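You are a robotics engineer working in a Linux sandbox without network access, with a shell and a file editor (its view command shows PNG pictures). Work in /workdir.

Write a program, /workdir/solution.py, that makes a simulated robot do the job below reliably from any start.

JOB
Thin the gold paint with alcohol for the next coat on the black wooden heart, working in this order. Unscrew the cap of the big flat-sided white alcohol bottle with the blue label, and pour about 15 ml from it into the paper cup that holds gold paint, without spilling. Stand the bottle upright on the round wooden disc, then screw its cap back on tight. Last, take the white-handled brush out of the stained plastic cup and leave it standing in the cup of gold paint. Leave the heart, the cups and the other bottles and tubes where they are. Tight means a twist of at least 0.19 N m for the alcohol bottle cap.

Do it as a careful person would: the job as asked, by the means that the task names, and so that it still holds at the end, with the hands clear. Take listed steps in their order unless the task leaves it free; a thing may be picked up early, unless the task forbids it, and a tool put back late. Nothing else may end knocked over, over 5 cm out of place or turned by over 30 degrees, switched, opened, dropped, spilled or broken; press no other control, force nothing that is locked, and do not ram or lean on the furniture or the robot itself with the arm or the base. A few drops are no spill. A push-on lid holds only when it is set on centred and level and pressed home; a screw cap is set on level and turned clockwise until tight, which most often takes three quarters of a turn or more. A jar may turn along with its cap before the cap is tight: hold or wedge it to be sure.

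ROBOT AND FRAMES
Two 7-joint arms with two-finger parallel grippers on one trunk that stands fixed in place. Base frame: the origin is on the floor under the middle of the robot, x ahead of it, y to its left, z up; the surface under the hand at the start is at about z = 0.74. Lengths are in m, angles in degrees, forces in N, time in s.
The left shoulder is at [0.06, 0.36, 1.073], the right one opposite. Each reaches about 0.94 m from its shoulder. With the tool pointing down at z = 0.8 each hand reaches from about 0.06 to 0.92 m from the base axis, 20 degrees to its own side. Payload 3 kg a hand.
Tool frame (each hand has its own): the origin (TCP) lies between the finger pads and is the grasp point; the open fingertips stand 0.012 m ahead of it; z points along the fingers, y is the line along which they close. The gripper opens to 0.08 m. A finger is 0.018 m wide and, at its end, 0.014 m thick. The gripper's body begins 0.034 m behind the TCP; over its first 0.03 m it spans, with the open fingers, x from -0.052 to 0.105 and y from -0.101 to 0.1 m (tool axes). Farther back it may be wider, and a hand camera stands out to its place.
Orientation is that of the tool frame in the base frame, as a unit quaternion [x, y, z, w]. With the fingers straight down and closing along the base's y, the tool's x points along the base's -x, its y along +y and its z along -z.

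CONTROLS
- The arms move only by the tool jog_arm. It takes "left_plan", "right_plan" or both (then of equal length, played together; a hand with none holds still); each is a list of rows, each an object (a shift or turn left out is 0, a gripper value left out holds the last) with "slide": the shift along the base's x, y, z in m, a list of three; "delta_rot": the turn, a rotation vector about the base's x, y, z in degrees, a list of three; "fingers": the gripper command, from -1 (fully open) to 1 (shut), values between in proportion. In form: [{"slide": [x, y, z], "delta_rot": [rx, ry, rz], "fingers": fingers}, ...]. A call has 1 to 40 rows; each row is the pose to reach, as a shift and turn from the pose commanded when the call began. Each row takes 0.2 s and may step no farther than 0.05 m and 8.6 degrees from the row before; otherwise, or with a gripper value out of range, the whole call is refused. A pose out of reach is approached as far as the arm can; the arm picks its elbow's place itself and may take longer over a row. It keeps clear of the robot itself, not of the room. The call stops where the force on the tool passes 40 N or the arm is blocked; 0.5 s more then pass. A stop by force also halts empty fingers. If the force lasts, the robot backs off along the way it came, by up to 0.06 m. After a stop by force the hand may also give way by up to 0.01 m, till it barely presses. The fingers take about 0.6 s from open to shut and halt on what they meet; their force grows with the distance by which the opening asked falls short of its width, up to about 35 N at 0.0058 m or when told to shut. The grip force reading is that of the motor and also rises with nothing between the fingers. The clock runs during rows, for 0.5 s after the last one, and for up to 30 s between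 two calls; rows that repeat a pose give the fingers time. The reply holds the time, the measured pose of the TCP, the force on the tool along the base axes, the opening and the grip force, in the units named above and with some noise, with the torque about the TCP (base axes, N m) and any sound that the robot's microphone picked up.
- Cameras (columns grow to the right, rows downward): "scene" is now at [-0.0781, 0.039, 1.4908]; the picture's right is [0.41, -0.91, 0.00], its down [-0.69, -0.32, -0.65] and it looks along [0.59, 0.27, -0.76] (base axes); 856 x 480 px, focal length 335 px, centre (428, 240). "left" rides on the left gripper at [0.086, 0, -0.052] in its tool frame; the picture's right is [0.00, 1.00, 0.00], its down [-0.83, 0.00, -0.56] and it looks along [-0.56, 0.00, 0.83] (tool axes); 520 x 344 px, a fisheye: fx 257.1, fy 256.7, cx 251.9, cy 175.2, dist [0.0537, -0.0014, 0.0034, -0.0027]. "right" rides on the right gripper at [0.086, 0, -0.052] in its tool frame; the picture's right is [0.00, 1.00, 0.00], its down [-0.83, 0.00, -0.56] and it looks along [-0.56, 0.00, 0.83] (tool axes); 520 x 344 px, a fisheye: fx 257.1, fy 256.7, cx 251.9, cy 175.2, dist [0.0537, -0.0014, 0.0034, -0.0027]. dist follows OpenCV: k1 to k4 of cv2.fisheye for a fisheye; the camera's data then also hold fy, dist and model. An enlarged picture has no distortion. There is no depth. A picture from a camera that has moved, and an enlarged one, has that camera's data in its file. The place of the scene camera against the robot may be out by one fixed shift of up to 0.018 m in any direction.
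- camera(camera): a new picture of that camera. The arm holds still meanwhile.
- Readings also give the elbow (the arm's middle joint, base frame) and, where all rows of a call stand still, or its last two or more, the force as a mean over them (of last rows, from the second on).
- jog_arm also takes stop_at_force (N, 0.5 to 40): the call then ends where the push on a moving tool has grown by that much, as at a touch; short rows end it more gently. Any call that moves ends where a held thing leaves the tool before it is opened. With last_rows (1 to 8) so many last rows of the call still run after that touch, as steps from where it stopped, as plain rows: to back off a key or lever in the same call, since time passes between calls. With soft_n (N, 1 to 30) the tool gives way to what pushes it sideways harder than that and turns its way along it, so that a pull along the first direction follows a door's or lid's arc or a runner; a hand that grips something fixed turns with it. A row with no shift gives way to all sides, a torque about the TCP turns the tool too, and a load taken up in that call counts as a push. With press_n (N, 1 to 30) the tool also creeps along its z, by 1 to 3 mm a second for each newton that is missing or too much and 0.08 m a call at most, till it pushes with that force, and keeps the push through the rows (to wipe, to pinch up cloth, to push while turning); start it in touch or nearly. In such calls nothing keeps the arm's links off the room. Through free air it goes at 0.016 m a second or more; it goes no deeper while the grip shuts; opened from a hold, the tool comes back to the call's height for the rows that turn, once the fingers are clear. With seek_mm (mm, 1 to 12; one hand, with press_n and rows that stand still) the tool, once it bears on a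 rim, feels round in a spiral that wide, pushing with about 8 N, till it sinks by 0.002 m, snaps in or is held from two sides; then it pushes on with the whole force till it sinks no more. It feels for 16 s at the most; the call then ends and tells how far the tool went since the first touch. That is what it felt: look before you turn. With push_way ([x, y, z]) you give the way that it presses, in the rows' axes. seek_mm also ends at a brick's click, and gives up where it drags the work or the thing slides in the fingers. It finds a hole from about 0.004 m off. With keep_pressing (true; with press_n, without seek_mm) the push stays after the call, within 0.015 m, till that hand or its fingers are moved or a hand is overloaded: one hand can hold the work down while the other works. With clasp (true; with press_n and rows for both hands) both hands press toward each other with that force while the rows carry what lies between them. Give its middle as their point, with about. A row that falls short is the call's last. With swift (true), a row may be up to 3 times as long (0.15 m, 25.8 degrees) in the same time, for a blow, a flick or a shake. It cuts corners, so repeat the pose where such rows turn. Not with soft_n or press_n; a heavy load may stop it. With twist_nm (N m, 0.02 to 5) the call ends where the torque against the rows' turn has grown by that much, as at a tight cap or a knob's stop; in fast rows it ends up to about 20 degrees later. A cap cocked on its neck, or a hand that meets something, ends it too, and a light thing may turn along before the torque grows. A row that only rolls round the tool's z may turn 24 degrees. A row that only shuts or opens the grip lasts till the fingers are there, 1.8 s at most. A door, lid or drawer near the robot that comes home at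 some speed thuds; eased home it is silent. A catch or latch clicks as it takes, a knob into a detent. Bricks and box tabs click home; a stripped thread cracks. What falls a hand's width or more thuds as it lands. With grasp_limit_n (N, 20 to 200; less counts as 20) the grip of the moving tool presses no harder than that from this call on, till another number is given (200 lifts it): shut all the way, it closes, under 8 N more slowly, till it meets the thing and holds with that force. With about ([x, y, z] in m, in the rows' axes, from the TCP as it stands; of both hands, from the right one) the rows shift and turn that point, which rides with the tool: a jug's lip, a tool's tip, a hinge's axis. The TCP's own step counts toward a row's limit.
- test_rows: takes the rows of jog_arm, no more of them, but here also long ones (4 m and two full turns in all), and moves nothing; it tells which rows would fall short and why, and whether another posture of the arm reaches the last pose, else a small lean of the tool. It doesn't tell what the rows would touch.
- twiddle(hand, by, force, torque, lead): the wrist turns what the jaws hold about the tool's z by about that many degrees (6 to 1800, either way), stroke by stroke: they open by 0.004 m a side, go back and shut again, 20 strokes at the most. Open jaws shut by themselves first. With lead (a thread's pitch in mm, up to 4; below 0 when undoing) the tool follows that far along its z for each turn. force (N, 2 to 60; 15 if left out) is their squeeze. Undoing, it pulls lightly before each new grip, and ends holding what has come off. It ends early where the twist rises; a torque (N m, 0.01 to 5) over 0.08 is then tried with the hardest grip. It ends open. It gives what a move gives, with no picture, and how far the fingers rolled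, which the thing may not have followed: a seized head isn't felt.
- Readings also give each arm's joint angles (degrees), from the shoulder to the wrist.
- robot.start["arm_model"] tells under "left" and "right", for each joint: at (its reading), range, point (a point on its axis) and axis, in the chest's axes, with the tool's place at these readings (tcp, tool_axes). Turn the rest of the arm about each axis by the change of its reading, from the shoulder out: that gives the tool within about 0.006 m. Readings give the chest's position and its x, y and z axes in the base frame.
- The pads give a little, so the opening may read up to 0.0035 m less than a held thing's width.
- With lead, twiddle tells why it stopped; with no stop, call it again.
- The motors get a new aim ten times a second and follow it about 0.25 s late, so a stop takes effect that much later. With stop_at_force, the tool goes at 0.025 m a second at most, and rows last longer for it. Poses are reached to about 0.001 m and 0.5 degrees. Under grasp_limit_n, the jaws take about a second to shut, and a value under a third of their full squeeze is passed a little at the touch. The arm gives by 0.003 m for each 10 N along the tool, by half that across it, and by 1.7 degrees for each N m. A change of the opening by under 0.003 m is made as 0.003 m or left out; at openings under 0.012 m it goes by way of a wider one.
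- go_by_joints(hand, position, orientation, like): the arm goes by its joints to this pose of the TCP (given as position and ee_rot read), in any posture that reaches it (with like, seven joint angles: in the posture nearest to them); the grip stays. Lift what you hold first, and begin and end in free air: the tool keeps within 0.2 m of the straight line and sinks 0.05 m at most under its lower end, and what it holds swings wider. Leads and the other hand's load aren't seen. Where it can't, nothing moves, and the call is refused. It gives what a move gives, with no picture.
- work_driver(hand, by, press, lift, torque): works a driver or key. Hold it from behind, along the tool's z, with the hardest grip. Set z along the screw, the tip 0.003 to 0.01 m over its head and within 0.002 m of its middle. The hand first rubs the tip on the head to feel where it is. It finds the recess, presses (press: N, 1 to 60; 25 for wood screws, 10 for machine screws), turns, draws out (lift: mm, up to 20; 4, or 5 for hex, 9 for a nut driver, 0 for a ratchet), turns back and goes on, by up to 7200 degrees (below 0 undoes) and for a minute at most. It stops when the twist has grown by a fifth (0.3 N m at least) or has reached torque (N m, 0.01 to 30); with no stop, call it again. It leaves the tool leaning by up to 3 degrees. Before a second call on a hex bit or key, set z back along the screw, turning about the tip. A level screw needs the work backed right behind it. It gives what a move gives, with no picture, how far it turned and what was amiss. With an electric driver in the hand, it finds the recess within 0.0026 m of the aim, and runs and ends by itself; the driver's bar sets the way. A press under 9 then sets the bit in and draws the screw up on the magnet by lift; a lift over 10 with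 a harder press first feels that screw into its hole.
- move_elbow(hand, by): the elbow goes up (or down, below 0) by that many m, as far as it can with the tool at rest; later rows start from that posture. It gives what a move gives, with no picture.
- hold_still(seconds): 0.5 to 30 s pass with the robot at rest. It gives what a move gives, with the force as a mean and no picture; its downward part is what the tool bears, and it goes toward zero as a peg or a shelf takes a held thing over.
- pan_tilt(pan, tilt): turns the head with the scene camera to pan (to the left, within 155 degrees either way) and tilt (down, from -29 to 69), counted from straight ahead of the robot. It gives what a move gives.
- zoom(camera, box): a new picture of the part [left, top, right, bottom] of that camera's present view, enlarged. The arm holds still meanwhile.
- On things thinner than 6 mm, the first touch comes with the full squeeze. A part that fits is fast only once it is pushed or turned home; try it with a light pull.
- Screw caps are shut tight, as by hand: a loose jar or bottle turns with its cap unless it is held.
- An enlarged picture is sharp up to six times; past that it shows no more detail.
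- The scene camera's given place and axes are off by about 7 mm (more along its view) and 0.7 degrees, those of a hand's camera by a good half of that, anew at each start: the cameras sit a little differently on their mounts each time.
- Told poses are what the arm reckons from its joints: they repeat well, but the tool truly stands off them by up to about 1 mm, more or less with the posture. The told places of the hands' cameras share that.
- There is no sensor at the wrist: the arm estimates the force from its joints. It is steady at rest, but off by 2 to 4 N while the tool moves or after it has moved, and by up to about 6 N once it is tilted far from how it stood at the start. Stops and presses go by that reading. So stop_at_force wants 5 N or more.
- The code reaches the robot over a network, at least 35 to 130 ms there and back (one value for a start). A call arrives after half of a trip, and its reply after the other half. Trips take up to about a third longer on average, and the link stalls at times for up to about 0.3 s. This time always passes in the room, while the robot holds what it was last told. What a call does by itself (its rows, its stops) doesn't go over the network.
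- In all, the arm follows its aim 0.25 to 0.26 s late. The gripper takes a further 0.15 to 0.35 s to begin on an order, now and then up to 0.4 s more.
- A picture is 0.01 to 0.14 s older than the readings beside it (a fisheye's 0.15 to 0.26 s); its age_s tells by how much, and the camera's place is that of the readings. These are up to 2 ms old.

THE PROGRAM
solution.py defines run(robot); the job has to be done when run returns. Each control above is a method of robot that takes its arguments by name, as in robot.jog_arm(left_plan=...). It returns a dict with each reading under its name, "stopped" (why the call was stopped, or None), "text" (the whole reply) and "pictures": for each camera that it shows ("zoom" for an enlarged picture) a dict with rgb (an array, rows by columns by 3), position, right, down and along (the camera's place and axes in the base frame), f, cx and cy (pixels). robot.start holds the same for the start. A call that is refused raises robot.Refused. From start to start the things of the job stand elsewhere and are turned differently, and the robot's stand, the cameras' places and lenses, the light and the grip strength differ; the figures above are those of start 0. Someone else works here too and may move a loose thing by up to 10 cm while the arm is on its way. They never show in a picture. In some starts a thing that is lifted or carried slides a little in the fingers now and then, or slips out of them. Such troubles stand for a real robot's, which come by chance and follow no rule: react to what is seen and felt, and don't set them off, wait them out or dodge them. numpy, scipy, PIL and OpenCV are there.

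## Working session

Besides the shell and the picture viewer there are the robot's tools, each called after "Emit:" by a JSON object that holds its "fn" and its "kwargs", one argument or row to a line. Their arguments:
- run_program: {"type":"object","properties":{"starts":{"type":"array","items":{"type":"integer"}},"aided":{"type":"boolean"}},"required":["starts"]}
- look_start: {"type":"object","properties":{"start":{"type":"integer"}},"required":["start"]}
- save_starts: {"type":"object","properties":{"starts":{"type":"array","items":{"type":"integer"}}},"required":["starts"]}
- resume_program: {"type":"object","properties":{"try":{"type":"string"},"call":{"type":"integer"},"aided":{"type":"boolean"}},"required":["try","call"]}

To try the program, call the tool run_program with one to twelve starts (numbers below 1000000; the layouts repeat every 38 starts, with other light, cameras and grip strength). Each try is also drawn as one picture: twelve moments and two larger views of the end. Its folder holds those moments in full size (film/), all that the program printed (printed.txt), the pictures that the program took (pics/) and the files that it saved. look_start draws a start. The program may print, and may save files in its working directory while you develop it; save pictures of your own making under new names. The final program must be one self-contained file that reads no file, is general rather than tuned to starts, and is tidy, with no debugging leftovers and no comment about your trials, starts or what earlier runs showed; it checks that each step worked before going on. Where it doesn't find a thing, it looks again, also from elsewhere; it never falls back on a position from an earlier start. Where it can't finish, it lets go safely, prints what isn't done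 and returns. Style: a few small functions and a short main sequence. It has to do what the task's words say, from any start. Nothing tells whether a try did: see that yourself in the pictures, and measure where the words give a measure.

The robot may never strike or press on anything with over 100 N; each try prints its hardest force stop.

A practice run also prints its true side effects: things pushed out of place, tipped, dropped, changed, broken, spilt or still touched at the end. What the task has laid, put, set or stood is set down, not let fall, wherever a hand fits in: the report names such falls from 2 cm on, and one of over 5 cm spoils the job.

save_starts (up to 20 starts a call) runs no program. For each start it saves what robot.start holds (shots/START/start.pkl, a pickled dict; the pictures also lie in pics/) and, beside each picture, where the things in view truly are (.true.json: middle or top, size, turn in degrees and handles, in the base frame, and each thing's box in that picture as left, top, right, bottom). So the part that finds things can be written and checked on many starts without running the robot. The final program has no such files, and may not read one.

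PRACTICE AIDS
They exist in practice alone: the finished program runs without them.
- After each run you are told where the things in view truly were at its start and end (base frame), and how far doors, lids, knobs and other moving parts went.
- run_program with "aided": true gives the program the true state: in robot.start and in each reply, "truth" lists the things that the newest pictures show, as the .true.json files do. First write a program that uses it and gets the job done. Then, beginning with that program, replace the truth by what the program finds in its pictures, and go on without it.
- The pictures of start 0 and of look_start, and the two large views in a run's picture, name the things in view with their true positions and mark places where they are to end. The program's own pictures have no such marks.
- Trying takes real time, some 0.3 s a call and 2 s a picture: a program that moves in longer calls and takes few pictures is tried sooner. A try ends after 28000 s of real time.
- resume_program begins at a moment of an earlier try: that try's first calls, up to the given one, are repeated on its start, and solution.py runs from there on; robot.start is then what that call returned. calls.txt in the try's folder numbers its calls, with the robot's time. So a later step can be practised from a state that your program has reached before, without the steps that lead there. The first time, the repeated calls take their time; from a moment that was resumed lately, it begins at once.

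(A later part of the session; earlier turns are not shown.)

```bash
cd /workdir; cat src/28_things.py src/29_calibrate.py src/30_room.py
```

```text
# ---------------------------------------------------------------- the things of the job

def slab(half_x, half_y, height):
    """A level oblong with rounded corners."""
    circle = ring(1, count=48)
    return np.sign(circle) * np.abs(circle) ** 0.4 * [half_x, half_y, 0] + height * UP


def drum(radius, low, high):
    return np.vstack([ring(radius, low), ring(radius, high)])


class Thing:
    """A thing of known shape. Its outlines in a picture are those of its convex parts."""

    parts = ()           # point sets in the thing's own frame
    solids = ()          # upright blocks that hold it: half sizes x and y, corner radius, foot, top
    balls = NO_LOAD      # balls that cover it while it is carried
    free = (0, 1)        # what a fit may change: shifts x, y, z, then turns about x, y, z
    circle = None        # radius and height of the level circle by which it is spotted
    floor = TABLE        # the height of what it stands on
    yaws = (0,)          # the turns in which it looks different

    def __init__(self, where=np.eye(4)):
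        self.pose = where

    @property
    def place(self):
        return self.pose[:3, 3]

    @property
    def top(self):
        return self.pose[:3] @ [0, 0, self.circle[1], 1]

    def carried(self, grasp):
        return np.column_stack([apply(grasp, self.balls[:, :3]), self.balls[:, 3]])

    def distance(self, points):
        local, gaps = (points - self.place) @ self.pose[:3, :3], []
        for half_x, half_y, corner, foot, top in self.solids:
            out = np.maximum(np.abs(local - UP * (foot + top) / 2) - [half_x - corner, half_y - corner, (top - foot) / 2], 0)
            gaps.append(np.hypot(np.maximum(np.hypot(out[..., 0], out[..., 1]) - corner, 0), out[..., 2]))
        return np.min(gaps, 0)

    def outline(self, view, count=48):
        """Points (own frame) on the outlines that this view shows, and the outlines' normals in the picture."""
        points, normals, covers = [], [], []
        for part in self.parts:
            pixels, local = view.project(apply(self.pose, part)), apply(np.linalg.inv(view.pose) @ self.pose, part)
            hull = cv2.convexHull(np.float32(local[:, :2] / np.maximum(local[:, 2:], 0.01)), returnPoints=False)[:, 0]
            hull = np.append(hull, hull[0])
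            run = np.append(0, np.cumsum(np.linalg.norm(np.diff(pixels[hull], axis=0), axis=1)))
            steps = np.linspace(0, run[-1], count, endpoint=False)
            on = np.stack([np.interp(steps, run, column) for column in part[hull].T], 1)
            pixels = view.project(apply(self.pose, on))
            shown = [all(cv2.pointPolygonTest(cover, tuple(p), True) < -1 for cover in covers) for p in pixels]
            points.append(on[shown])
            normals.append(unit(np.roll(pixels, 1, 0) - np.roll(pixels, -1, 0))[shown, ::-1] * [-1, 1])
            if np.ptp(part[:, 2]) > 0:
                covers.append(pixels.astype(np.float32))
        return np.vstack(points), np.vstack(normals)

    def edges(self, view, reach):
        """Outline points, their normals, the nearest good edge of each within reach (m), and its weight."""
        points, normals = self.outline(view)
        pixels = view.project(apply(self.pose, points))
        ranges = np.linalg.norm(apply(self.pose, points) - view.eye, axis=1)
        scale = view.focal[0] / np.linalg.norm(self.place - view.eye)
        step = max(0.5, reach * scale / 12)
        span = np.arange(-15, 16) * step
        lines = (pixels[:, None] + span[:, None] * normals[:, None]).astype(np.float32)
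        seen = cv2.remap(view.depth, lines, None, cv2.INTER_NEAREST).min(1) > ranges
        profile = cv2.remap(view.soft, lines, None, cv2.INTER_LINEAR)
        slope = np.linalg.norm(ndimage.gaussian_filter1d(profile, 1, axis=1, order=1, mode='nearest'), axis=2)
        slope /= min(step, 1) * (profile.mean((1, 2))[:, None] + 20)
        peak = (slope == ndimage.maximum_filter1d(slope, 3, axis=1))
        merit = (peak * slope / (slope + 0.06) * np.exp(-0.5 * (span / max(reach * scale * 0.6, 1.2)) ** 2))[:, 1:-1]
        best, rows = merit.argmax(1) + 1, np.arange(len(points))
        a, b, c = (slope[rows, best + k] for k in (-1, 0, 1))
        offset = span[best] + step * ((c - a) / np.maximum(4 * b - 2 * a - 2 * c, 1e-6)).clip(-1, 1)
        weight = b ** 2 / (b ** 2 + 0.02 ** 2) * (merit.max(1) > 0)
        return points[seen], normals[seen], (pixels + offset[:, None] * normals)[seen], weight[seen], scale

    def likeliest(self, poses, views):
        """These poses in the order of how many edges the outlines meet in them."""
        def support(where):
            self.pose = where
            return np.concatenate([self.edges(view, 0.002)[3] for view in views] + [np.zeros(20)]).mean()
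        return sorted(poses, key=support, reverse=True)

    def fit(self, views, reach=0.006, jaws=None):
        """Move the thing till its outlines lie on edges of the views; tells what share of them then does.

        Between the jaws of a tool in that pose, it can only slide and pivot."""
        free, frame = (list(self.free), self.pose) if jaws is None else ([0, 2, 4], jaws)
        for reach in np.geomspace(reach, 0.001, 6):
            found = [(view, *self.edges(view, reach)) for view in views]
            weight = np.concatenate([f[4] for f in found])
            if len(weight) < 12:
                return 0.0

            def moved(x):
                change = np.zeros(6)
                change[free] = x
                return frame @ pose(change[:3] / 1000) @ turn(*change[3:]) @ np.linalg.inv(frame) @ self.pose

            def misses(x):
                T = moved(x)
                return np.concatenate([((view.project(apply(T, points)) - edge) * normals).sum(1)
                                       / max(reach * scale / 3, 0.5) for view, points, normals, edge, _, scale in found])
            x = optimize.least_squares(lambda x: np.append(misses(x) * weight, x / 10), np.zeros(len(free)),
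                                       loss='cauchy', max_nfev=8).x
            share = np.mean(weight * (np.abs(misses(x)) < 1.5))
            self.pose = moved(x)
        return share

    def examine(self, views, place):
        """Fit the thing to the views, standing near this place; tells how well it fits."""
        heading = np.degrees(np.arctan2(self.pose[1, 0], self.pose[0, 0]))
        self.pose = self.likeliest([pose(place) @ turn(z=heading + yaw) for yaw in self.yaws], views)[0]
        return self.fit(views, 0.004)


class Pads(Thing):
    """The dark pads of the open fingers."""
    CORNERS = np.array([(6.5, 40, 12), (6.5, 50.5, 12), (9.3, 48.8, -4.2), (9.3, 40, -4.2)]) / 1000
    parts = [np.vstack([CORNERS, CORNERS * [-1, 1, 1]])]
    parts += [parts[0] * [1, -1, 1]]
    free = (0, 1, 2)


class Disc(Thing):
    name = 'wooden disc'
    parts = [ring(0.05, 0.006)]
    solids = [(0.05, 0.05, 0.05, 0, 0.006)]
    circle = (0.05, 0.006)

    def coloured(self, red, green, blue):
        return red > 0.55 and 0.12 < 1 - blue / red < 0.5

    def bears(self, thing):
        return np.linalg.norm(thing.place - self.top) < 0.018


class Vessel(Thing):
    """A cup in which the brush may lean; its heading is then that of the brush."""
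    rest = None          # the pose of the leaning brush
    brush = None

    def examine(self, views, place):
        share = super().examine(views, place)
        return min(share, self.brush.lean_in(self, views)) if self.brush else share


class Cup(Vessel):
    name = 'cup of gold paint'
    parts = [ring(0.0255, 0.055)]
    solids = [(0.0285, 0.0285, 0.0285, 0, 0.056)]
    circle = (0.0255, 0.055)
    rest = pose([-0.012, 0, 0.004]) @ turn(y=30)
    paint = None         # its content before the pouring

    def coloured(self, red, green, blue):
        return red < 0.8 and red - blue > 0.35 * red and green - blue > 0.12 * red

    def content(self, view):
        """Millilitres in the cup, from a new picture: the liquid shows brighter than the far wall above it."""
        view = view.enlarged(self.top - 0.01 * UP, 0.045)
        heights = np.arange(0.006, 0.046, 0.00025)
        radii = 0.0188 + 0.113 * heights
        away = np.arctan2(*(self.place - view.eye)[1::-1]) + np.radians(np.arange(-55, 56, 2.5))
        wall = self.place + np.dstack(np.broadcast_arrays(np.outer(radii, np.cos(away)), np.outer(radii, np.sin(away)), heights[:, None]))
        mouth = wall + (view.eye - wall) * (self.top[2] - wall[..., 2:]) / (view.eye[2] - wall[..., 2:])
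        fall = -ndimage.gaussian_filter1d(np.log(view.sample(view.soft, wall) + 8).mean(2), 3, axis=0, order=1)
        level = np.ma.median(np.ma.array(fall, mask=np.linalg.norm(mouth - self.top, axis=2) > 0.0215), 1).filled(0).argmax()
        return 1e6 * np.pi / 3 / 0.113 * (radii[level] ** 3 - 0.0188 ** 3)


class Brush(Thing):
    """Its frame begins at the tip of the hairs and runs up the black ferrule and the white handle."""
    name = 'brush'
    parts = [np.vstack([drum(0.0039, 0.085, 0.14), ring(0.003, 0.069), ring(0.002, 0.16)]), drum(0.0027, 0.044, 0.069)]
    solids = [(0.004, 0.004, 0.004, 0, 0.16)]
    balls = np.array([(0, 0, z, 0.006) for z in np.arange(0.004, 0.16, 0.014)])
    circle = (0.0, 0.16)
    free = (0, 1, 2, 3, 4)

    def likeness(self, views):
        """How much brighter the handle shows than the ferrule."""
        axis = apply(self.pose, np.outer([0.052, 0.06, 0.086, 0.1, 0.115, 0.13], UP))[None]
        light = np.median([view.sample(view.balanced, axis)[0].min(1) for view in views], 0)
        return light[2:].min() - light[:2].min()

    def lean_in(self, cup, views):
        """Find the brush leaning on the rim of this cup; tells how well it shows there."""
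        poses = [pose(cup.place) @ turn(z=bearing) @ cup.rest for bearing in range(0, 360, 4)]
        self.pose = self.likeliest(sorted(poses, key=lambda where: Brush(where).likeness(views))[-12:], views)[0]
        cup.pose = self.pose @ np.linalg.inv(cup.rest)
        return min(self.fit(views, 0.003), self.likeness(views))


class Tumbler(Vessel):
    name = 'stained cup with the brush'
    parts = [ring(0.0272, 0.061)]
    solids = [(0.028, 0.028, 0.028, 0, 0.062)]
    circle = (0.0272, 0.061)
    rest = pose([-0.014, 0, 0.0047]) @ turn(y=30)

    def coloured(self, red, green, blue):
        return 0.3 < red < 0.9 and 0.65 * red < green < 1.05 * red and blue > 0.9 * green


class Cap(Thing):
    name = 'cap'
    parts = [ring(0.0138, 0.015), drum(0.0145, 0, 0.014)]
    solids = [(0.0145, 0.0145, 0.0145, 0, 0.015)]
    balls = np.array([(0, 0, 0.0075, 0.016)])
    circle = (0.0142, 0.014)

    def coloured(self, red, green, blue):
        return min(red, green, blue) > max(0.5, 0.85 * max(red, green, blue))


class Bottle(Thing):
    name = 'alcohol bottle'
    BODY = np.vstack([slab(0.038, 0.0255, 0.002), slab(0.038, 0.0255, 0.1265), ring(0.013, 0.149)])
    LABELS = [np.array([(x, y, z) for x in (-0.029, 0.029) for z in (0.012, 0.111)]) for y in (-0.0255, 0.0255)]
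    CAPPED = [part + 0.154 * UP for part in Cap.parts] + [BODY]
    OPEN = [ring(0.0104, 0.166), drum(0.0114, 0.15, 0.166), BODY, *LABELS]
    solids = [(0.038, 0.0255, 0.01, 0, 0.128), (0.027, 0.02, 0.012, 0.128, 0.143), (0.0145, 0.0145, 0.0145, 0.143, 0.169)]
    balls = np.array([(x, y, z, 0.013) for x in (-0.026, 0, 0.026) for y in (-0.0135, 0.0135)
                      for z in np.linspace(0.011, 0.117, 6)] + [(0, 0, 0.128, 0.022), (0, 0, 0.156, 0.014)])
    free = (0, 1, 5)
    yaws = range(-90, 90, 10)
    capped = True

    @property
    def parts(self):
        return self.CAPPED if self.capped else self.OPEN

    @property
    def circle(self):
        return (0.0142, 0.168) if self.capped else (0.0104, 0.166)

    def coloured(self, red, green, blue):
        return Cap.coloured(self, red, green, blue) if self.capped else max(red, green, blue) < 0.75


# ---------------------------------------------------------------- calibration of the hand cameras

def pad_sighting(views):
    """Where the TCP is told to be and where the finger pads show it, both from the camera."""
    view = copy.copy(views[0])
    view.develop(np.percentile([v.colour for v in views], 75, axis=0))
    view.depth = np.full_like(view.depth, FAR)
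    points, normals = Pads(view.tool).outline(view)
    shifts = np.array(list(itertools.product(np.arange(-0.015, 0.016, 0.0015), repeat=3)))
    pixels = view.project(apply(view.tool, points + shifts[:, None]))
    dark, bright = (cv2.remap(np.log(view.grey + 20), (pixels + k * normals).astype(np.float32), None, cv2.INTER_LINEAR)
                    for k in (-3, 3))
    pads = Pads(view.tool @ pose(shifts[(bright - dark).sum(1).argmax()]))
    pads.fit([view], 0.002)
    return apply(np.linalg.inv(view.pose), np.array([view.tool[:3, 3], pads.place]))


def matched_rays(views):
    """For pairs of views, the bearings of the features that show in both."""
    sift, found, pairs = cv2.SIFT_create(contrastThreshold=0.02), [], []
    for view in views:
        large, mask = (cv2.resize(a.astype(np.uint8), None, fx=2, fy=2) for a in (view.grey, view.clear))
        keys, looks = sift.detectAndCompute(large, mask)
        if len(keys) > 8:
            found.append((view, view.bearings(cv2.KeyPoint_convert(keys) / 2 - 0.375), looks))
    for (a, rays_a, looks_a), (b, rays_b, looks_b) in itertools.combinations(found, 2):
        if 0.1 < np.linalg.norm(a.eye - b.eye) < 0.5:
            i = np.array([(m.queryIdx, m.trainIdx) for m, n in cv2.BFMatcher().knnMatch(looks_a, looks_b, 2)
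                          if m.distance < 0.75 * n.distance], int).reshape(-1, 2)
            pairs.append((a, b, rays_a[i[:, 0]], rays_b[i[:, 1]]))
    return pairs


def calibrate(views, arms):
    """Find how the cameras truly sit: their place from the pads, their turn from matched features."""
    sightings = [pad_sighting([view for view in views if view.arm is arm]) for arm in arms]
    pairs = matched_rays(views)

    def misses(x):
        for arm, (told, seen), spin in zip(arms, sightings, x.reshape(-1, 3)):
            arm.mount = pose(told) @ turn(*spin) @ pose(-seen)
        out = []
        for a, b, rays_a, rays_b in pairs:
            p, q, base = rays_a @ a.pose[:3, :3].T, rays_b @ b.pose[:3, :3].T, b.eye - a.eye
            m, n = np.cross(base, p), np.cross(base, q)
            out.append(np.degrees((m * q).sum(1) / np.sqrt((m * m + n * n).sum(1))))
        return np.concatenate(out)

    x = np.zeros(3 * len(arms))
    for gate in (1.5, 0.5, 0.25):
        near = np.abs(misses(x)) < gate
        x = optimize.least_squares(lambda x: np.append(misses(x)[near], x / 10), x, loss='cauchy', f_scale=gate / 5).x
    misses(x)


# ---------------------------------------------------------------- the map of the room

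def level_grid(centre, reach, height, step=0.002):
    a = np.arange(-reach, reach + step / 2, step)
    return np.stack(np.broadcast_arrays(centre[0] + a[:, None], centre[1] + a, height), -1)


def stereo(views, step=0.002):
    """Points on the edges that three nearby views show, found by sweeping a level plane."""
    eye, flats = views[0].eye, []
    grid = level_grid(eye, 0.62, TABLE, step)
    for view in views:
        flat = np.log(view.sample(view.colour, grid) + 12).mean(2)
        clear = cv2.erode(view.sample(view.clear, grid), np.ones((11, 11)))
        flats.append((blur(flat, 0.8) - blur(flat, 3), clear))
    first, seen = flats[0]
    energy, gains = blur(first * first, 2.2), np.arange(0.3, 2.5, 0.025)
    match = np.zeros((len(gains), *first.shape), np.float32)
    for (k, gain), (view, images) in itertools.product(enumerate(gains), zip(views[1:], flats[1:])):
        base = view.eye - eye
        scale = (view.eye[2] - TABLE) / (eye[2] - TABLE + base[2] * gain)
        x, y = base[:2] * (1 - scale * gain) / step + (1 - scale) * (len(grid) - 1) / 2
        other, clear = (cv2.warpAffine(image, np.array([[scale, 0, y], [0, scale, x]]), first.shape,
                                       flags=cv2.INTER_LINEAR | cv2.WARP_INVERSE_MAP) for image in images)
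        match[k] += clear * blur(first * other, 2.2) / np.sqrt(energy * blur(other * other, 2.2) + 1e-12) / 2
    best = match.argmax(0).clip(1, len(gains) - 2)[None]
    a, b, c = (np.take_along_axis(match, best + k, 0)[0] for k in (-1, 0, 1))
    for k in range(-4, 5):
        np.put_along_axis(match, (best + k).clip(0, len(gains) - 1), -1, 0)
    gain = gains[best[0]] + 0.025 * ((c - a) / np.maximum(4 * b - 2 * a - 2 * c, 1e-6)).clip(-1, 1)
    good = (b > 0.85) & (1 - match.max(0) > 2.5 * (1 - b)) & (seen > 0.99)
    good &= (energy > 0.004 ** 2) & (first ** 2 > 0.5 * energy)
    return eye + (grid - eye)[good] / gain[good][:, None]


def sights(stations, points):
    """How many of the stations have each point (n, m, 3) in all their views."""
    return sum(np.min([view.sample(view.clear, points) for view in views], 0) for views in stations)


def agreed(stations):
    """The stereo points that another station found as well, or that no other one could see."""
    clouds, kept = [stereo(views) for views in stations], []
    for i, cloud in enumerate(clouds):
        others = spatial.cKDTree(np.vstack(clouds[:i] + clouds[i + 1:]))
        shared = np.isfinite(others.query(cloud, [4], distance_upper_bound=0.012)[0][:, 0])
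        rest = stations[:i] + stations[i + 1:]
        alone = np.concatenate([sights(rest, part[None])[0] for part in np.array_split(cloud, 9)]) < 0.5
        kept.append(cloud[shared | alone])
    return np.vstack(kept)


class Room:
    """Distance to what stands on and round the table: a height map, and shapes for the things of the job."""

    STEP = 0.006
    CELLS = level_grid([0.6, 0], 0.96, TABLE, STEP)
    UNSEEN = 1.0

    def __init__(self):
        self.things = []
        self.paper = np.zeros(self.CELLS.shape[:2], bool)
        self.set_height(np.full(self.paper.shape, self.UNSEEN))

    def index(self, points):
        return (points - self.CELLS[0, 0])[..., :3] / self.STEP

    def set_height(self, height):
        self.height = height
        levels = np.arange(TABLE, 1.15, self.STEP)
        solid = (levels < height[..., None]) & (height[..., None] > TABLE + 0.014)
        self.field = (ndimage.distance_transform_edt(~solid) * self.STEP).astype(np.float32)

    def distance(self, points, skip=()):
        gap = ndimage.map_coordinates(self.field, np.moveaxis(self.index(points), -1, 0), order=1, mode='nearest')
        for thing in self.things:
            if thing not in skip:
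                gap = np.minimum(gap, thing.distance(points))
        return gap

    def survey(self, stations):
        """Map what the stations show."""
        self.points = agreed(stations)
        seen = sum(views[0].sample(views[0].clear, self.CELLS) for views in stations)
        self.white = sum(views[0].sample(views[0].clear * views[0].papery(), self.CELLS) for views in stations)
        self.paper = (self.white > 0.6 * seen) & (seen > 1.5)
        self.known = (sights(stations, self.CELLS + 0.18 * UP) > 0.5) | ndimage.maximum_filter(self.paper, 21)
        self.erase(*self.things)

    def erase(self, *things):
        """Leave these things out of the height map, for their own shapes stand for them."""
        for thing in things:
            height = self.points[:, 2] - TABLE
            beneath = thing.distance(self.points - np.outer(height, UP))
            own = (beneath < np.where(height < 0.035, 0.02, 0.003)) | (thing.distance(self.points) < np.where(height > 0.09, 0.035, 0.012))
            self.points = self.points[~own]
            self.white[thing.distance(self.CELLS) < 0.02] = 1
        i, j = self.index(self.points).round().astype(int).clip(0, len(self.paper) - 1).T[:2]
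        top = np.zeros(self.paper.shape)
        np.maximum.at(top, (i, j), np.maximum(self.points[:, 2], TABLE))
        top[(self.white > 0.5) & (top == 0)] = TABLE
        nearest = ndimage.distance_transform_edt(top == 0, return_distances=False, return_indices=True)
        height = np.where(top > 0, top, ndimage.maximum_filter(top, 5)[tuple(nearest)])
        self.set_height(np.where(self.known, height, np.maximum(height, self.UNSEEN)))

    def spots(self, radius, arms, skip=(), count=90):
        """Some places on the bare table, near enough to these arms, with this much room round them."""
        places = self.CELLS[ndimage.distance_transform_edt(self.paper) * self.STEP > min(radius, 0.05)]
        for arm in arms:
            places = places[np.linalg.norm(places - arm.points[0], axis=1) < 0.94]
        return RNG.permutation(places[self.distance(places + 0.02 * UP, skip) > radius])[:count]
```

```bash
cd /workdir; cat src/35_survey.py src/40_handling.py src/50_open.py
```

```text
# ---------------------------------------------------------------- finding the things

def station(arm):
    """Three pictures from places a little apart."""
    home, views = arm.pose, [arm.picture()]
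    for shift in ([-0.05, 0, 0], [0, 0.05 * arm.sign * np.sign(0.36 - arm.sign * home[1, 3]), 0]):
        arm.move(pose(shift) @ home, speed=0.25)
        views.append(arm.picture())
    return views


def tour(arm, count=9):
    """Stations that between them show all that this arm reaches, each part several times."""
    cells = level_grid([0.64, arm.sign * 0.3], 0.44, TABLE + 0.17, 0.04).reshape(-1, 3)
    cells = cells[np.linalg.norm(cells - arm.points[0], axis=1) < 1.08]
    eyes = np.array([(x, arm.sign * y, 1.24) for x in (0.28, 0.46, 0.64, 0.8) for y in (0.1, 0.32, 0.54)])
    leans = np.vstack([np.zeros(3), ring(0.2, count=6)]) - 0.5 * UP
    tools = aimed(np.repeat(eyes, len(leans), 0), (eyes[:, None] + leans).reshape(-1, 3), range(0, 360, 45))
    scores, postures = arm.postures(tools[:, None], need=0.02, seeds=4)
    probe = arm.picture()
    shown = probe.sample(cv2.erode(probe.clear, np.ones((41, 41))), apply(probe.tool @ np.linalg.inv(tools), cells))
    shown *= np.linalg.norm(cells - (tools @ CAMERA)[:, None, :3, 3], axis=2) < 0.5
    wanted, stations = np.ones(len(cells)), []
    for _ in range(count):
        gain = shown @ wanted
        i = arm.travel(0.15 * scores + gain / gain[np.isfinite(scores)].max(), postures)
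        stations.append(station(arm))
        wanted *= 1 - 0.7 * shown[i]
        scores[np.abs(tools - tools[i]).max((1, 2)) < 0.4] -= 2
    return stations


def circles(views, radius, height, centre, reach, step=0.002):
    """Where level circles of this radius show at this height: places, strengths and the colours within."""
    grid = level_grid(centre, reach, height, step)
    total = np.zeros((*grid.shape[:2], 6), np.float32)
    for view in views:
        weight = cv2.erode(view.sample(view.clear, grid), np.ones((5, 5)))
        weight *= (np.linalg.norm(grid - view.eye, axis=2) < 1.45 * (view.eye[2] - height)) / (view.eye[2] - height)
        flat = view.sample(view.balanced, grid)
        gx, gy = (cv2.Sobel(np.log(flat + 0.1), cv2.CV_32F, *d, scale=1 / 8) for d in ((0, 1), (1, 0)))
        power = (gx * gx + gy * gy).sum(2) + 0.015 ** 2
        slopes = [(gx * gx - gy * gy).sum(2) / power, (2 * gx * gy).sum(2) / power]
        total += weight[..., None] * np.dstack([np.ones_like(power), *slopes, flat])
    x, y, _ = np.moveaxis(level_grid([0, 0], round(radius / step + 3) * step, 0, step), 2, 0)
    rim, angle = np.exp(-0.5 * ((np.hypot(x, y) - radius) / step * 1.5) ** 2), 2 * np.arctan2(y, x)
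    seen, a, b = (cv2.filter2D(total[..., i], -1, k * rim / rim.sum())
                  for i, k in enumerate((1, np.cos(angle), np.sin(angle))))
    strength = (a + b) / (np.maximum(seen, 0) + 3)
    within = cv2.filter2D(total, -1, 1.0 * (np.hypot(x, y) < 0.7 * radius))
    peaks = (strength == ndimage.maximum_filter(strength, 9)) & (strength > 0.15)
    order = np.argsort(-strength[peaks])
    return grid[peaks][order], strength[peaks][order], (within[peaks][:, 3:] / (within[peaks][:, :1] + 1e-6) + 1e-6)[order]


def find(thing, views, centre, reach):
    """Place the thing where these views show it, within reach of centre; tells whether they do."""
    radius, height = thing.circle
    height, close = height + thing.floor, reach < 0.02
    spots = [(place, strength) for place, strength, colour in zip(*circles(views, radius, height, centre, reach + radius))
             if (close or thing.coloured(*colour)) and np.linalg.norm((place - centre)[:2]) < reach]
    results = []
    for place, strength in spots[:8]:
        if strength > 0.6 * spots[0][1]:
            shown = [view for view in views if view.sample(view.clear, place[None, None]) > 0.5]
            near = sorted(shown or views, key=lambda view: np.linalg.norm(view.eye - place))[:8]
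            trial = copy.deepcopy(thing)
            share = trial.examine(near, place - UP * thing.circle[1])
            results.append((share * strength, share, near, place))
    _, share, near, place = max(results, key=lambda result: result[0], default=(0, 0, None, None))
    return share > (0.2 if close else 0.35) and thing.examine(near, place - UP * thing.circle[1]) > 0


def survey(arms, things):
    """Look the table over with both hand cameras; find the things and map the rest."""
    stations, missing = [], things
    for _ in range(2):
        fresh = []
        for arm in arms:
            arm.other.park()
            fresh += tour(arm)
        stations += fresh
        calibrate([views[0] for views in fresh], arms)
        views = [view for views in fresh for view in views[:2]]
        missing = [thing for thing in missing if not find(thing, views, np.array([0.62, 0, 0]), 0.64)]
        if not missing:
            return arms[0].room.survey(stations)
    raise Trouble(f'the {missing[0].name} is nowhere to be seen')


# ---------------------------------------------------------------- looking, picking up and putting down

def search(thing, arm, views):
    """Find a thing that is not where it was: in the views at hand, else from above and ever farther round."""
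    centre = thing.top
    arms = [each for each in (arm, arm.other) if each.held is None] or [arm]
    for reach, slopes, reaches in ((0.13, (65, 85), (0.3, 0.4)), (0.2, (50, 65, 80), (0.36, 0.46)), (0.45, (55, 75), (0.5,))):
        find(thing, views, centre, reach)
        arm, (scores, ways) = max(((arm, arm.vantages(centre, slopes=slopes, reaches=reaches)) for arm in arms),
                                  key=lambda choice: choice[1][0].max())
        views = []
        for _ in range(3):
            if np.isfinite(scores).any():
                arm.travel(scores, ways)
                views.append(arm.picture())
                eyes = (arm.forward(ways[:, 0])[0] @ CAMERA)[:, :3, 3]
                scores[np.linalg.norm(eyes - views[-1].eye, axis=1) < 0.12] = -np.inf
        if views and find(thing, views, centre, reach):
            arm.room.erase(thing)
            return arm.park()
    raise Trouble(f'the {thing.name} is nowhere to be seen')


def unmoved(thing, arm):
    """Look whether the thing is still about where it was; either way, its pose is brought up to date."""
    before, views = thing.pose, arm.look(thing)
    if find(thing, views, thing.place, 0.012) and np.linalg.norm(difference(before, thing.pose)[1]) < 12:
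        return True
    search(thing, arm, views)
    return False


def approach(arm, thing, paths, watched=False, merits=0, **how):
    """Go to the start of the best of these tool paths (in the thing's frame); tells which.

    From there the thing is seen to be in place, by this hand or, if watched, by the other one."""
    for _ in range(4):
        arm.other.park()
        scores, ways = arm.postures(thing.pose @ paths, **{'skip': [thing], **how})
        i = arm.travel(scores + merits, ways)
        if watched:
            arm.other.travel(*arm.other.vantages(thing.top, partner=arm.bulk(ways[i])))
        if unmoved(thing, arm.other if watched else arm):
            return i
    raise Trouble(f'the {thing.name} does not stay in its place')


def from_above(tools, heights=(0.06, 0)):
    """Paths that pass straight over each of these tool poses at these heights."""
    return np.stack([raised(tools, height) for height in heights], 1)


def standing(places, step=20):
    """Upright poses at these places, in all headings."""
    return np.array([pose(place) @ turn(z=yaw) for place in np.atleast_2d(places) for yaw in range(0, 360, step)])


def best_carrier(arms, thing, grips, paths, places, merits, opening):
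    """The arm that best takes the thing along one of the paths and on to one of the places, and each grip's worth for that."""
    choices = []
    for arm in arms:
        scores = arm.postures(thing.pose @ paths, 0.007, 20, skip=[thing], opening=opening)[0]
        onward = np.full(len(grips), -np.inf)
        for i in ranked(scores, 30):
            ends = arm.postures(from_above(places @ grips[i]), 0.012, 6, skip=[thing], opening=opening)[0]
            onward[i] = np.minimum(ends, merits).max()
        choices.append(((scores + onward).max(), arm, onward))
    return max(choices, key=lambda choice: choice[0])[1:]


def grasp(arm, thing, width):
    """Shut the jaws on the thing."""
    if abs(arm.grip(0) - width + 0.0008) > 0.003:
        raise Trouble(f'the fingers miss the {thing.name}')
    arm.hold(thing)


def lift(arm, height):
    """Lift what the hand holds, gently at first."""
    start = arm.pose
    if arm.move(raised(start, 0.015), speed=0.02) or arm.move(raised(start, height), speed=0.08):
        raise Trouble(f'the {arm.side} hand is stopped as it lifts')


def slid(arm, *views):
    """See with its own camera, and in these views, how the held thing now sits in the hand; tells how far it has moved."""
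    thing, before, views = arm.held, arm.held.pose, [arm.picture(), *views]
    ends, held = np.outer([0, thing.circle[1]], UP), np.linalg.inv(arm.pose) @ before
    starts = [raised(arm.pose @ turn(y=pivot) @ held, -depth) for pivot in range(-15, 16, 3) for depth in np.arange(0, 0.04, 0.004)]
    fits = []
    for start in [before, *thing.likeliest(starts, views)[:5]]:
        thing.pose = start
        share = thing.fit(views, 0.003, arm.pose)
        shift = np.linalg.norm(apply(thing.pose, ends) - apply(before, ends), axis=1).max()
        fits.append((share - 2 * shift, shift, thing.pose))
    share, shift, thing.pose = max(fits, key=lambda fit: fit[0])
    if share < 0.3 or shift < 0.004:
        thing.pose, shift = before, 0.0
    arm.hold(thing)
    return shift


def set_down(arm, place, opening):
    """From above, lower what the hand holds to this pose, and let go once it bears on something."""
    thing, tool = arm.held, place @ np.linalg.inv(arm.grasp)
    arm.move(raised(tool, 0.06), raised(tool, 0.04), speed=0.06)
    if not arm.lower(0.055):
        raise Trouble(f'the {thing.name} finds nothing to stand on')
    arm.release(opening)
    thing.pose, thing.floor = place, place[2, 3]


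def put_away(arm, places, opening, merits=0):
    """Carry what the hand holds to the best of these poses, set it down and draw back."""
    scores, ways = arm.postures(from_above(places @ np.linalg.inv(arm.grasp)), seeds=12, opening=opening)
    set_down(arm, places[arm.travel(scores + merits, ways)], opening)
    withdraw(arm)


def withdraw(arm):
    """Draw the open hand back and up from what it held, and park it."""
    arm.move(raised(arm.pose @ pose(UP * -0.04), 0.03), speed=0.06)
    arm.park()


# ---------------------------------------------------------------- the bottle and its cap

CAP_SEAT = pose(UP * 0.154)       # the tight cap, in the bottle's frame
# The tool that holds the bottle by its flat sides, likewise: below the cap, or steeper for a long reach.
LOW_HOLD = pose([-0.024, 0, 0.084]) @ slant(30, False)
STEEP_HOLD = pose([-0.024, 0, 0.103]) @ slant(45, False)
FLIPS = np.array([np.eye(4), turn(z=180)])
PITCHES = (90, 70, 55)            # how steeply a hand may come at the cap
CAP_WIDTH, CAP_GAP, BODY_WIDTH = 0.029, 0.042, 0.051
LEAD, THREAD = 0.003 / 360, 520   # the cap's rise for a degree, and the degrees that take it off


def cap_grips(pitches, step=15):
    """Tool poses in the cap's frame that put the pads on its sides, the fingertips above its lower edge."""
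    return np.array([turn(z=bearing) @ pose(UP * np.interp(pitch, [45, 90], [0.0122, 0.0095])) @ slant(pitch) @ pose(UP * -0.004)
                     for pitch in pitches for bearing in range(0, 360, step)])


def hold_path(hold):
    """Before the bottle, on it, and lifting it."""
    return np.array([pose([-0.06, 0, 0.035]) @ hold, hold, raised(hold, 0.08)])


def arcs(arm, bottle, place, grips, spans, **how):
    """Paths that come to the cap and turn clockwise with it (bottle's frame), their scores and their postures."""
    turns = np.array([[CAP_SEAT @ turn(z=-angle) @ grip for angle in np.linspace(0, span, 5)] for span in spans for grip in grips])
    paths = np.concatenate([turns[:, :1] @ pose(UP * -0.07), raised(turns[:, :1], 0.03), turns, raised(turns[:, -1:], 0.04)], 1)
    scores, ways = arm.postures(place @ paths, skip=[bottle], opening=CAP_GAP, load=NO_LOAD, **how)
    return paths, scores + np.repeat(spans, len(grips)) / 300 + 0.2 * (-paths[:, 0, 2, 2]), ways


def teamwork(holder, bottle, places, pitches=PITCHES, need=0.012, seeds=6):
    """For the bottle in each pose, how well this arm steadies it while the other turns its cap, and in what postures."""
    bare = {'opening': OPEN, 'load': NO_LOAD}
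    scores, ways = holder.postures(places[:, None] @ hold_path(LOW_HOLD), need, seeds, skip=[bottle], partner=holder.other.rest, **bare)
    merits = np.full(len(places), -np.inf)
    for i in ranked(scores + RNG.uniform(0, 1, len(scores)), 80):
        turning = arcs(holder.other, bottle, places[i], cap_grips(pitches, 30), [40], need=need, seeds=seeds,
                       partner=holder.bulk(ways[i, :2], **bare))[1]
        merits[i] = min(scores[i], turning.max())
    return merits, ways


def fetch(arms, bottle, places, merits):
    """Carry the bottle by its cap to the best of these poses that a hand can give it."""
    grips = CAP_SEAT @ cap_grips((90, 65, 50, 38))
    paths = from_above(grips, (0.06, 0, 0.06, 0.13, 0.2))
    places, merits = (places[:, None] @ FLIPS).reshape(-1, 4, 4), np.repeat(merits, 2)
    arm, onward = best_carrier(arms, bottle, grips, paths, places, merits, 0.05)
    arm.grip(0.05)
    i = approach(arm, bottle, paths, merits=onward, need=0.007, seeds=30)
    arm.move(*bottle.pose @ paths[i, :2], speed=0.06)
    grasp(arm, bottle, CAP_WIDTH)
    lift(arm, 0.2)
    put_away(arm, places, 0.05, merits)


def best_team(holders, bottle, pitches=PITCHES, need=0.007):
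    """For the bottle where it stands: the best arm to steady it, the bottle's pose for that and the postures; or None."""
    places = np.tile(bottle.pose @ FLIPS, (5, 1, 1))
    plans = [teamwork(holder, bottle, places, pitches, need, 12) for holder in holders]
    merits = np.array([plan[0] for plan in plans])
    k, i = np.unravel_index(merits.argmax(), merits.shape)
    return (holders[k], places[i], plans[k][1][i]) if np.isfinite(merits[k, i]) else None


def over_cap(arm, bottle, pitches, **how):
    """Bring the hand before the bottle's top, see that the bottle is there, and tell the arc to turn the cap through."""
    paths, *choices = arcs(arm, bottle, bottle.pose, cap_grips(pitches), (40, 80, 120), need=0.005, seeds=30, **how)
    arc = paths[arm.travel(*choices)]
    if not unmoved(bottle, arm):
        raise Trouble('the bottle has been moved')
    return arc


def steady(holder, place, way, bottle, pitches=PITCHES):
    """Grip the standing bottle's body, with the other hand ready over its top; tells that hand's arc."""
    bottle.pose = place
    holder.other.park()
    holder.grip(OPEN)
    holder.travel(np.zeros(1), way[None])
    arc = over_cap(holder.other, bottle, pitches, partner=holder.bulk(way[:2]))
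    holder.move(*bottle.pose @ hold_path(LOW_HOLD)[:2], speed=0.06)
    grasp(holder, bottle, BODY_WIDTH)
    bottle.fit(holder.other.look(bottle), 0.004)
    holder.hold(bottle)
    return arc


def twist(arm, bottle, angle, **options):
    """Turn the hand about the bottle's axis, along its thread; tells why it stopped."""
    turns = [pose(bottle.place + UP * LEAD * a) @ turn(z=a) @ pose(-bottle.place) for a in np.linspace(0, angle, 5)[1:]]
    return arm.move(*turns @ arm.pose, **options)


def unscrew(opener, bottle, cap, arc):
    """Turn the cap stroke by stroke, till a light pull lifts it off."""
    span = -difference(arc[2], arc[-2])[1][2]
    opener.grip(CAP_GAP)
    opener.move(*bottle.pose @ arc[:2], speed=0.06)
    for turned in np.arange(0, 2 * THREAD, span):
        opener.move(*raised(bottle.pose, LEAD * min(turned, THREAD)) @ arc[2:-1], speed=0.05, spin=40)
        if abs(opener.grip(0) - CAP_WIDTH) > 0.004:
            raise Trouble('the fingers miss the cap')
        twist(opener, bottle, span, spin=30)
        if turned + span > THREAD + 30:
            seat = opener.pose
            cap.pose = raised(bottle.pose @ CAP_SEAT, LEAD * THREAD)
            opener.hold(cap)
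            if not opener.move(raised(seat, 0.02), speed=0.01, stop_at_force=9):
                bottle.capped = False
                return lift(opener, 0.03)
            opener.move(seat, speed=0.02)
        opener.release(CAP_GAP)
    raise Trouble('the cap does not come off')


def cappers(arms, bottle, place):
    """The arms, each with a pitch, that can turn the cap of a bottle in this pose."""
    return [(arm, pitch) for pitch in PITCHES for arm in arms
            if arcs(arm, bottle, place, cap_grips([pitch]), [40], need=0.007, partner=arm.other.rest)[1].max() > -np.inf]


def picking(arm, pitch, cap, spots):
    """Whether this arm can pick the cap up from each of these spots."""
    paths = from_above((standing(spots, 360)[:, None] @ cap_grips([pitch], 30)).reshape(-1, 4, 4))
    scores = arm.postures(paths, seeds=6, skip=[cap], opening=0.05, load=NO_LOAD, partner=arm.other.rest)[0]
    return np.isfinite(scores).reshape(len(spots), -1).any(1)


def lay_down(arm, cap, users):
    """Put the cap on the table, clear of other things, where most of the users (arm and pitch) can pick it up."""
    room = arm.room
    spots = np.vstack([room.spots(0.05, [arm], count=60), room.spots(0.05, [arm, arm.other], count=30)])
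    served = sum(picking(*user, cap, spots) for user in users) / max(len(users), 1)
    merits = 2 * (served > 0) + served + np.minimum(room.distance(spots + 0.003 * UP), 0.15) / 0.3
    put_away(arm, standing(spots, 30), 0.05, np.repeat(merits, 12))
    room.things.append(cap)


def open_bottle(arms, bottle, cap, cup, disc):
    """Bring the bottle to where both hands can work on it, and take its cap off."""
    for fetched in range(4):
        if not bottle.capped:
            return None
        team = best_team(arms, bottle, need=0.007 if fetched else 0.015)
        if team:
            holder = team[0]
            unscrew(holder.other, bottle, cap, steady(*team, bottle))
            holder.release(OPEN)
            withdraw(holder)
            return lay_down(holder.other, cap, cappers(arms, bottle, raised(disc.pose, 0.006)))
        pourer, hold = choose_pourer(arms, bottle, cup, disc)
        places = standing(pourer.room.spots(0.06, arms, [bottle]))
        merits = np.max([teamwork(arm, bottle, places)[0] for arm in arms], 0) + 0.3 * (reach(pourer, hold, bottle, places) > 0.5)
        merits = np.maximum(merits, RNG.uniform(-2, -1, len(merits)))
        chosen = np.append(ranked(merits, 24), ranked(-merits, 16))
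        fetch(arms, bottle, places[chosen], merits[chosen])
    raise Trouble('the bottle does not get to a place where it can be opened')
```

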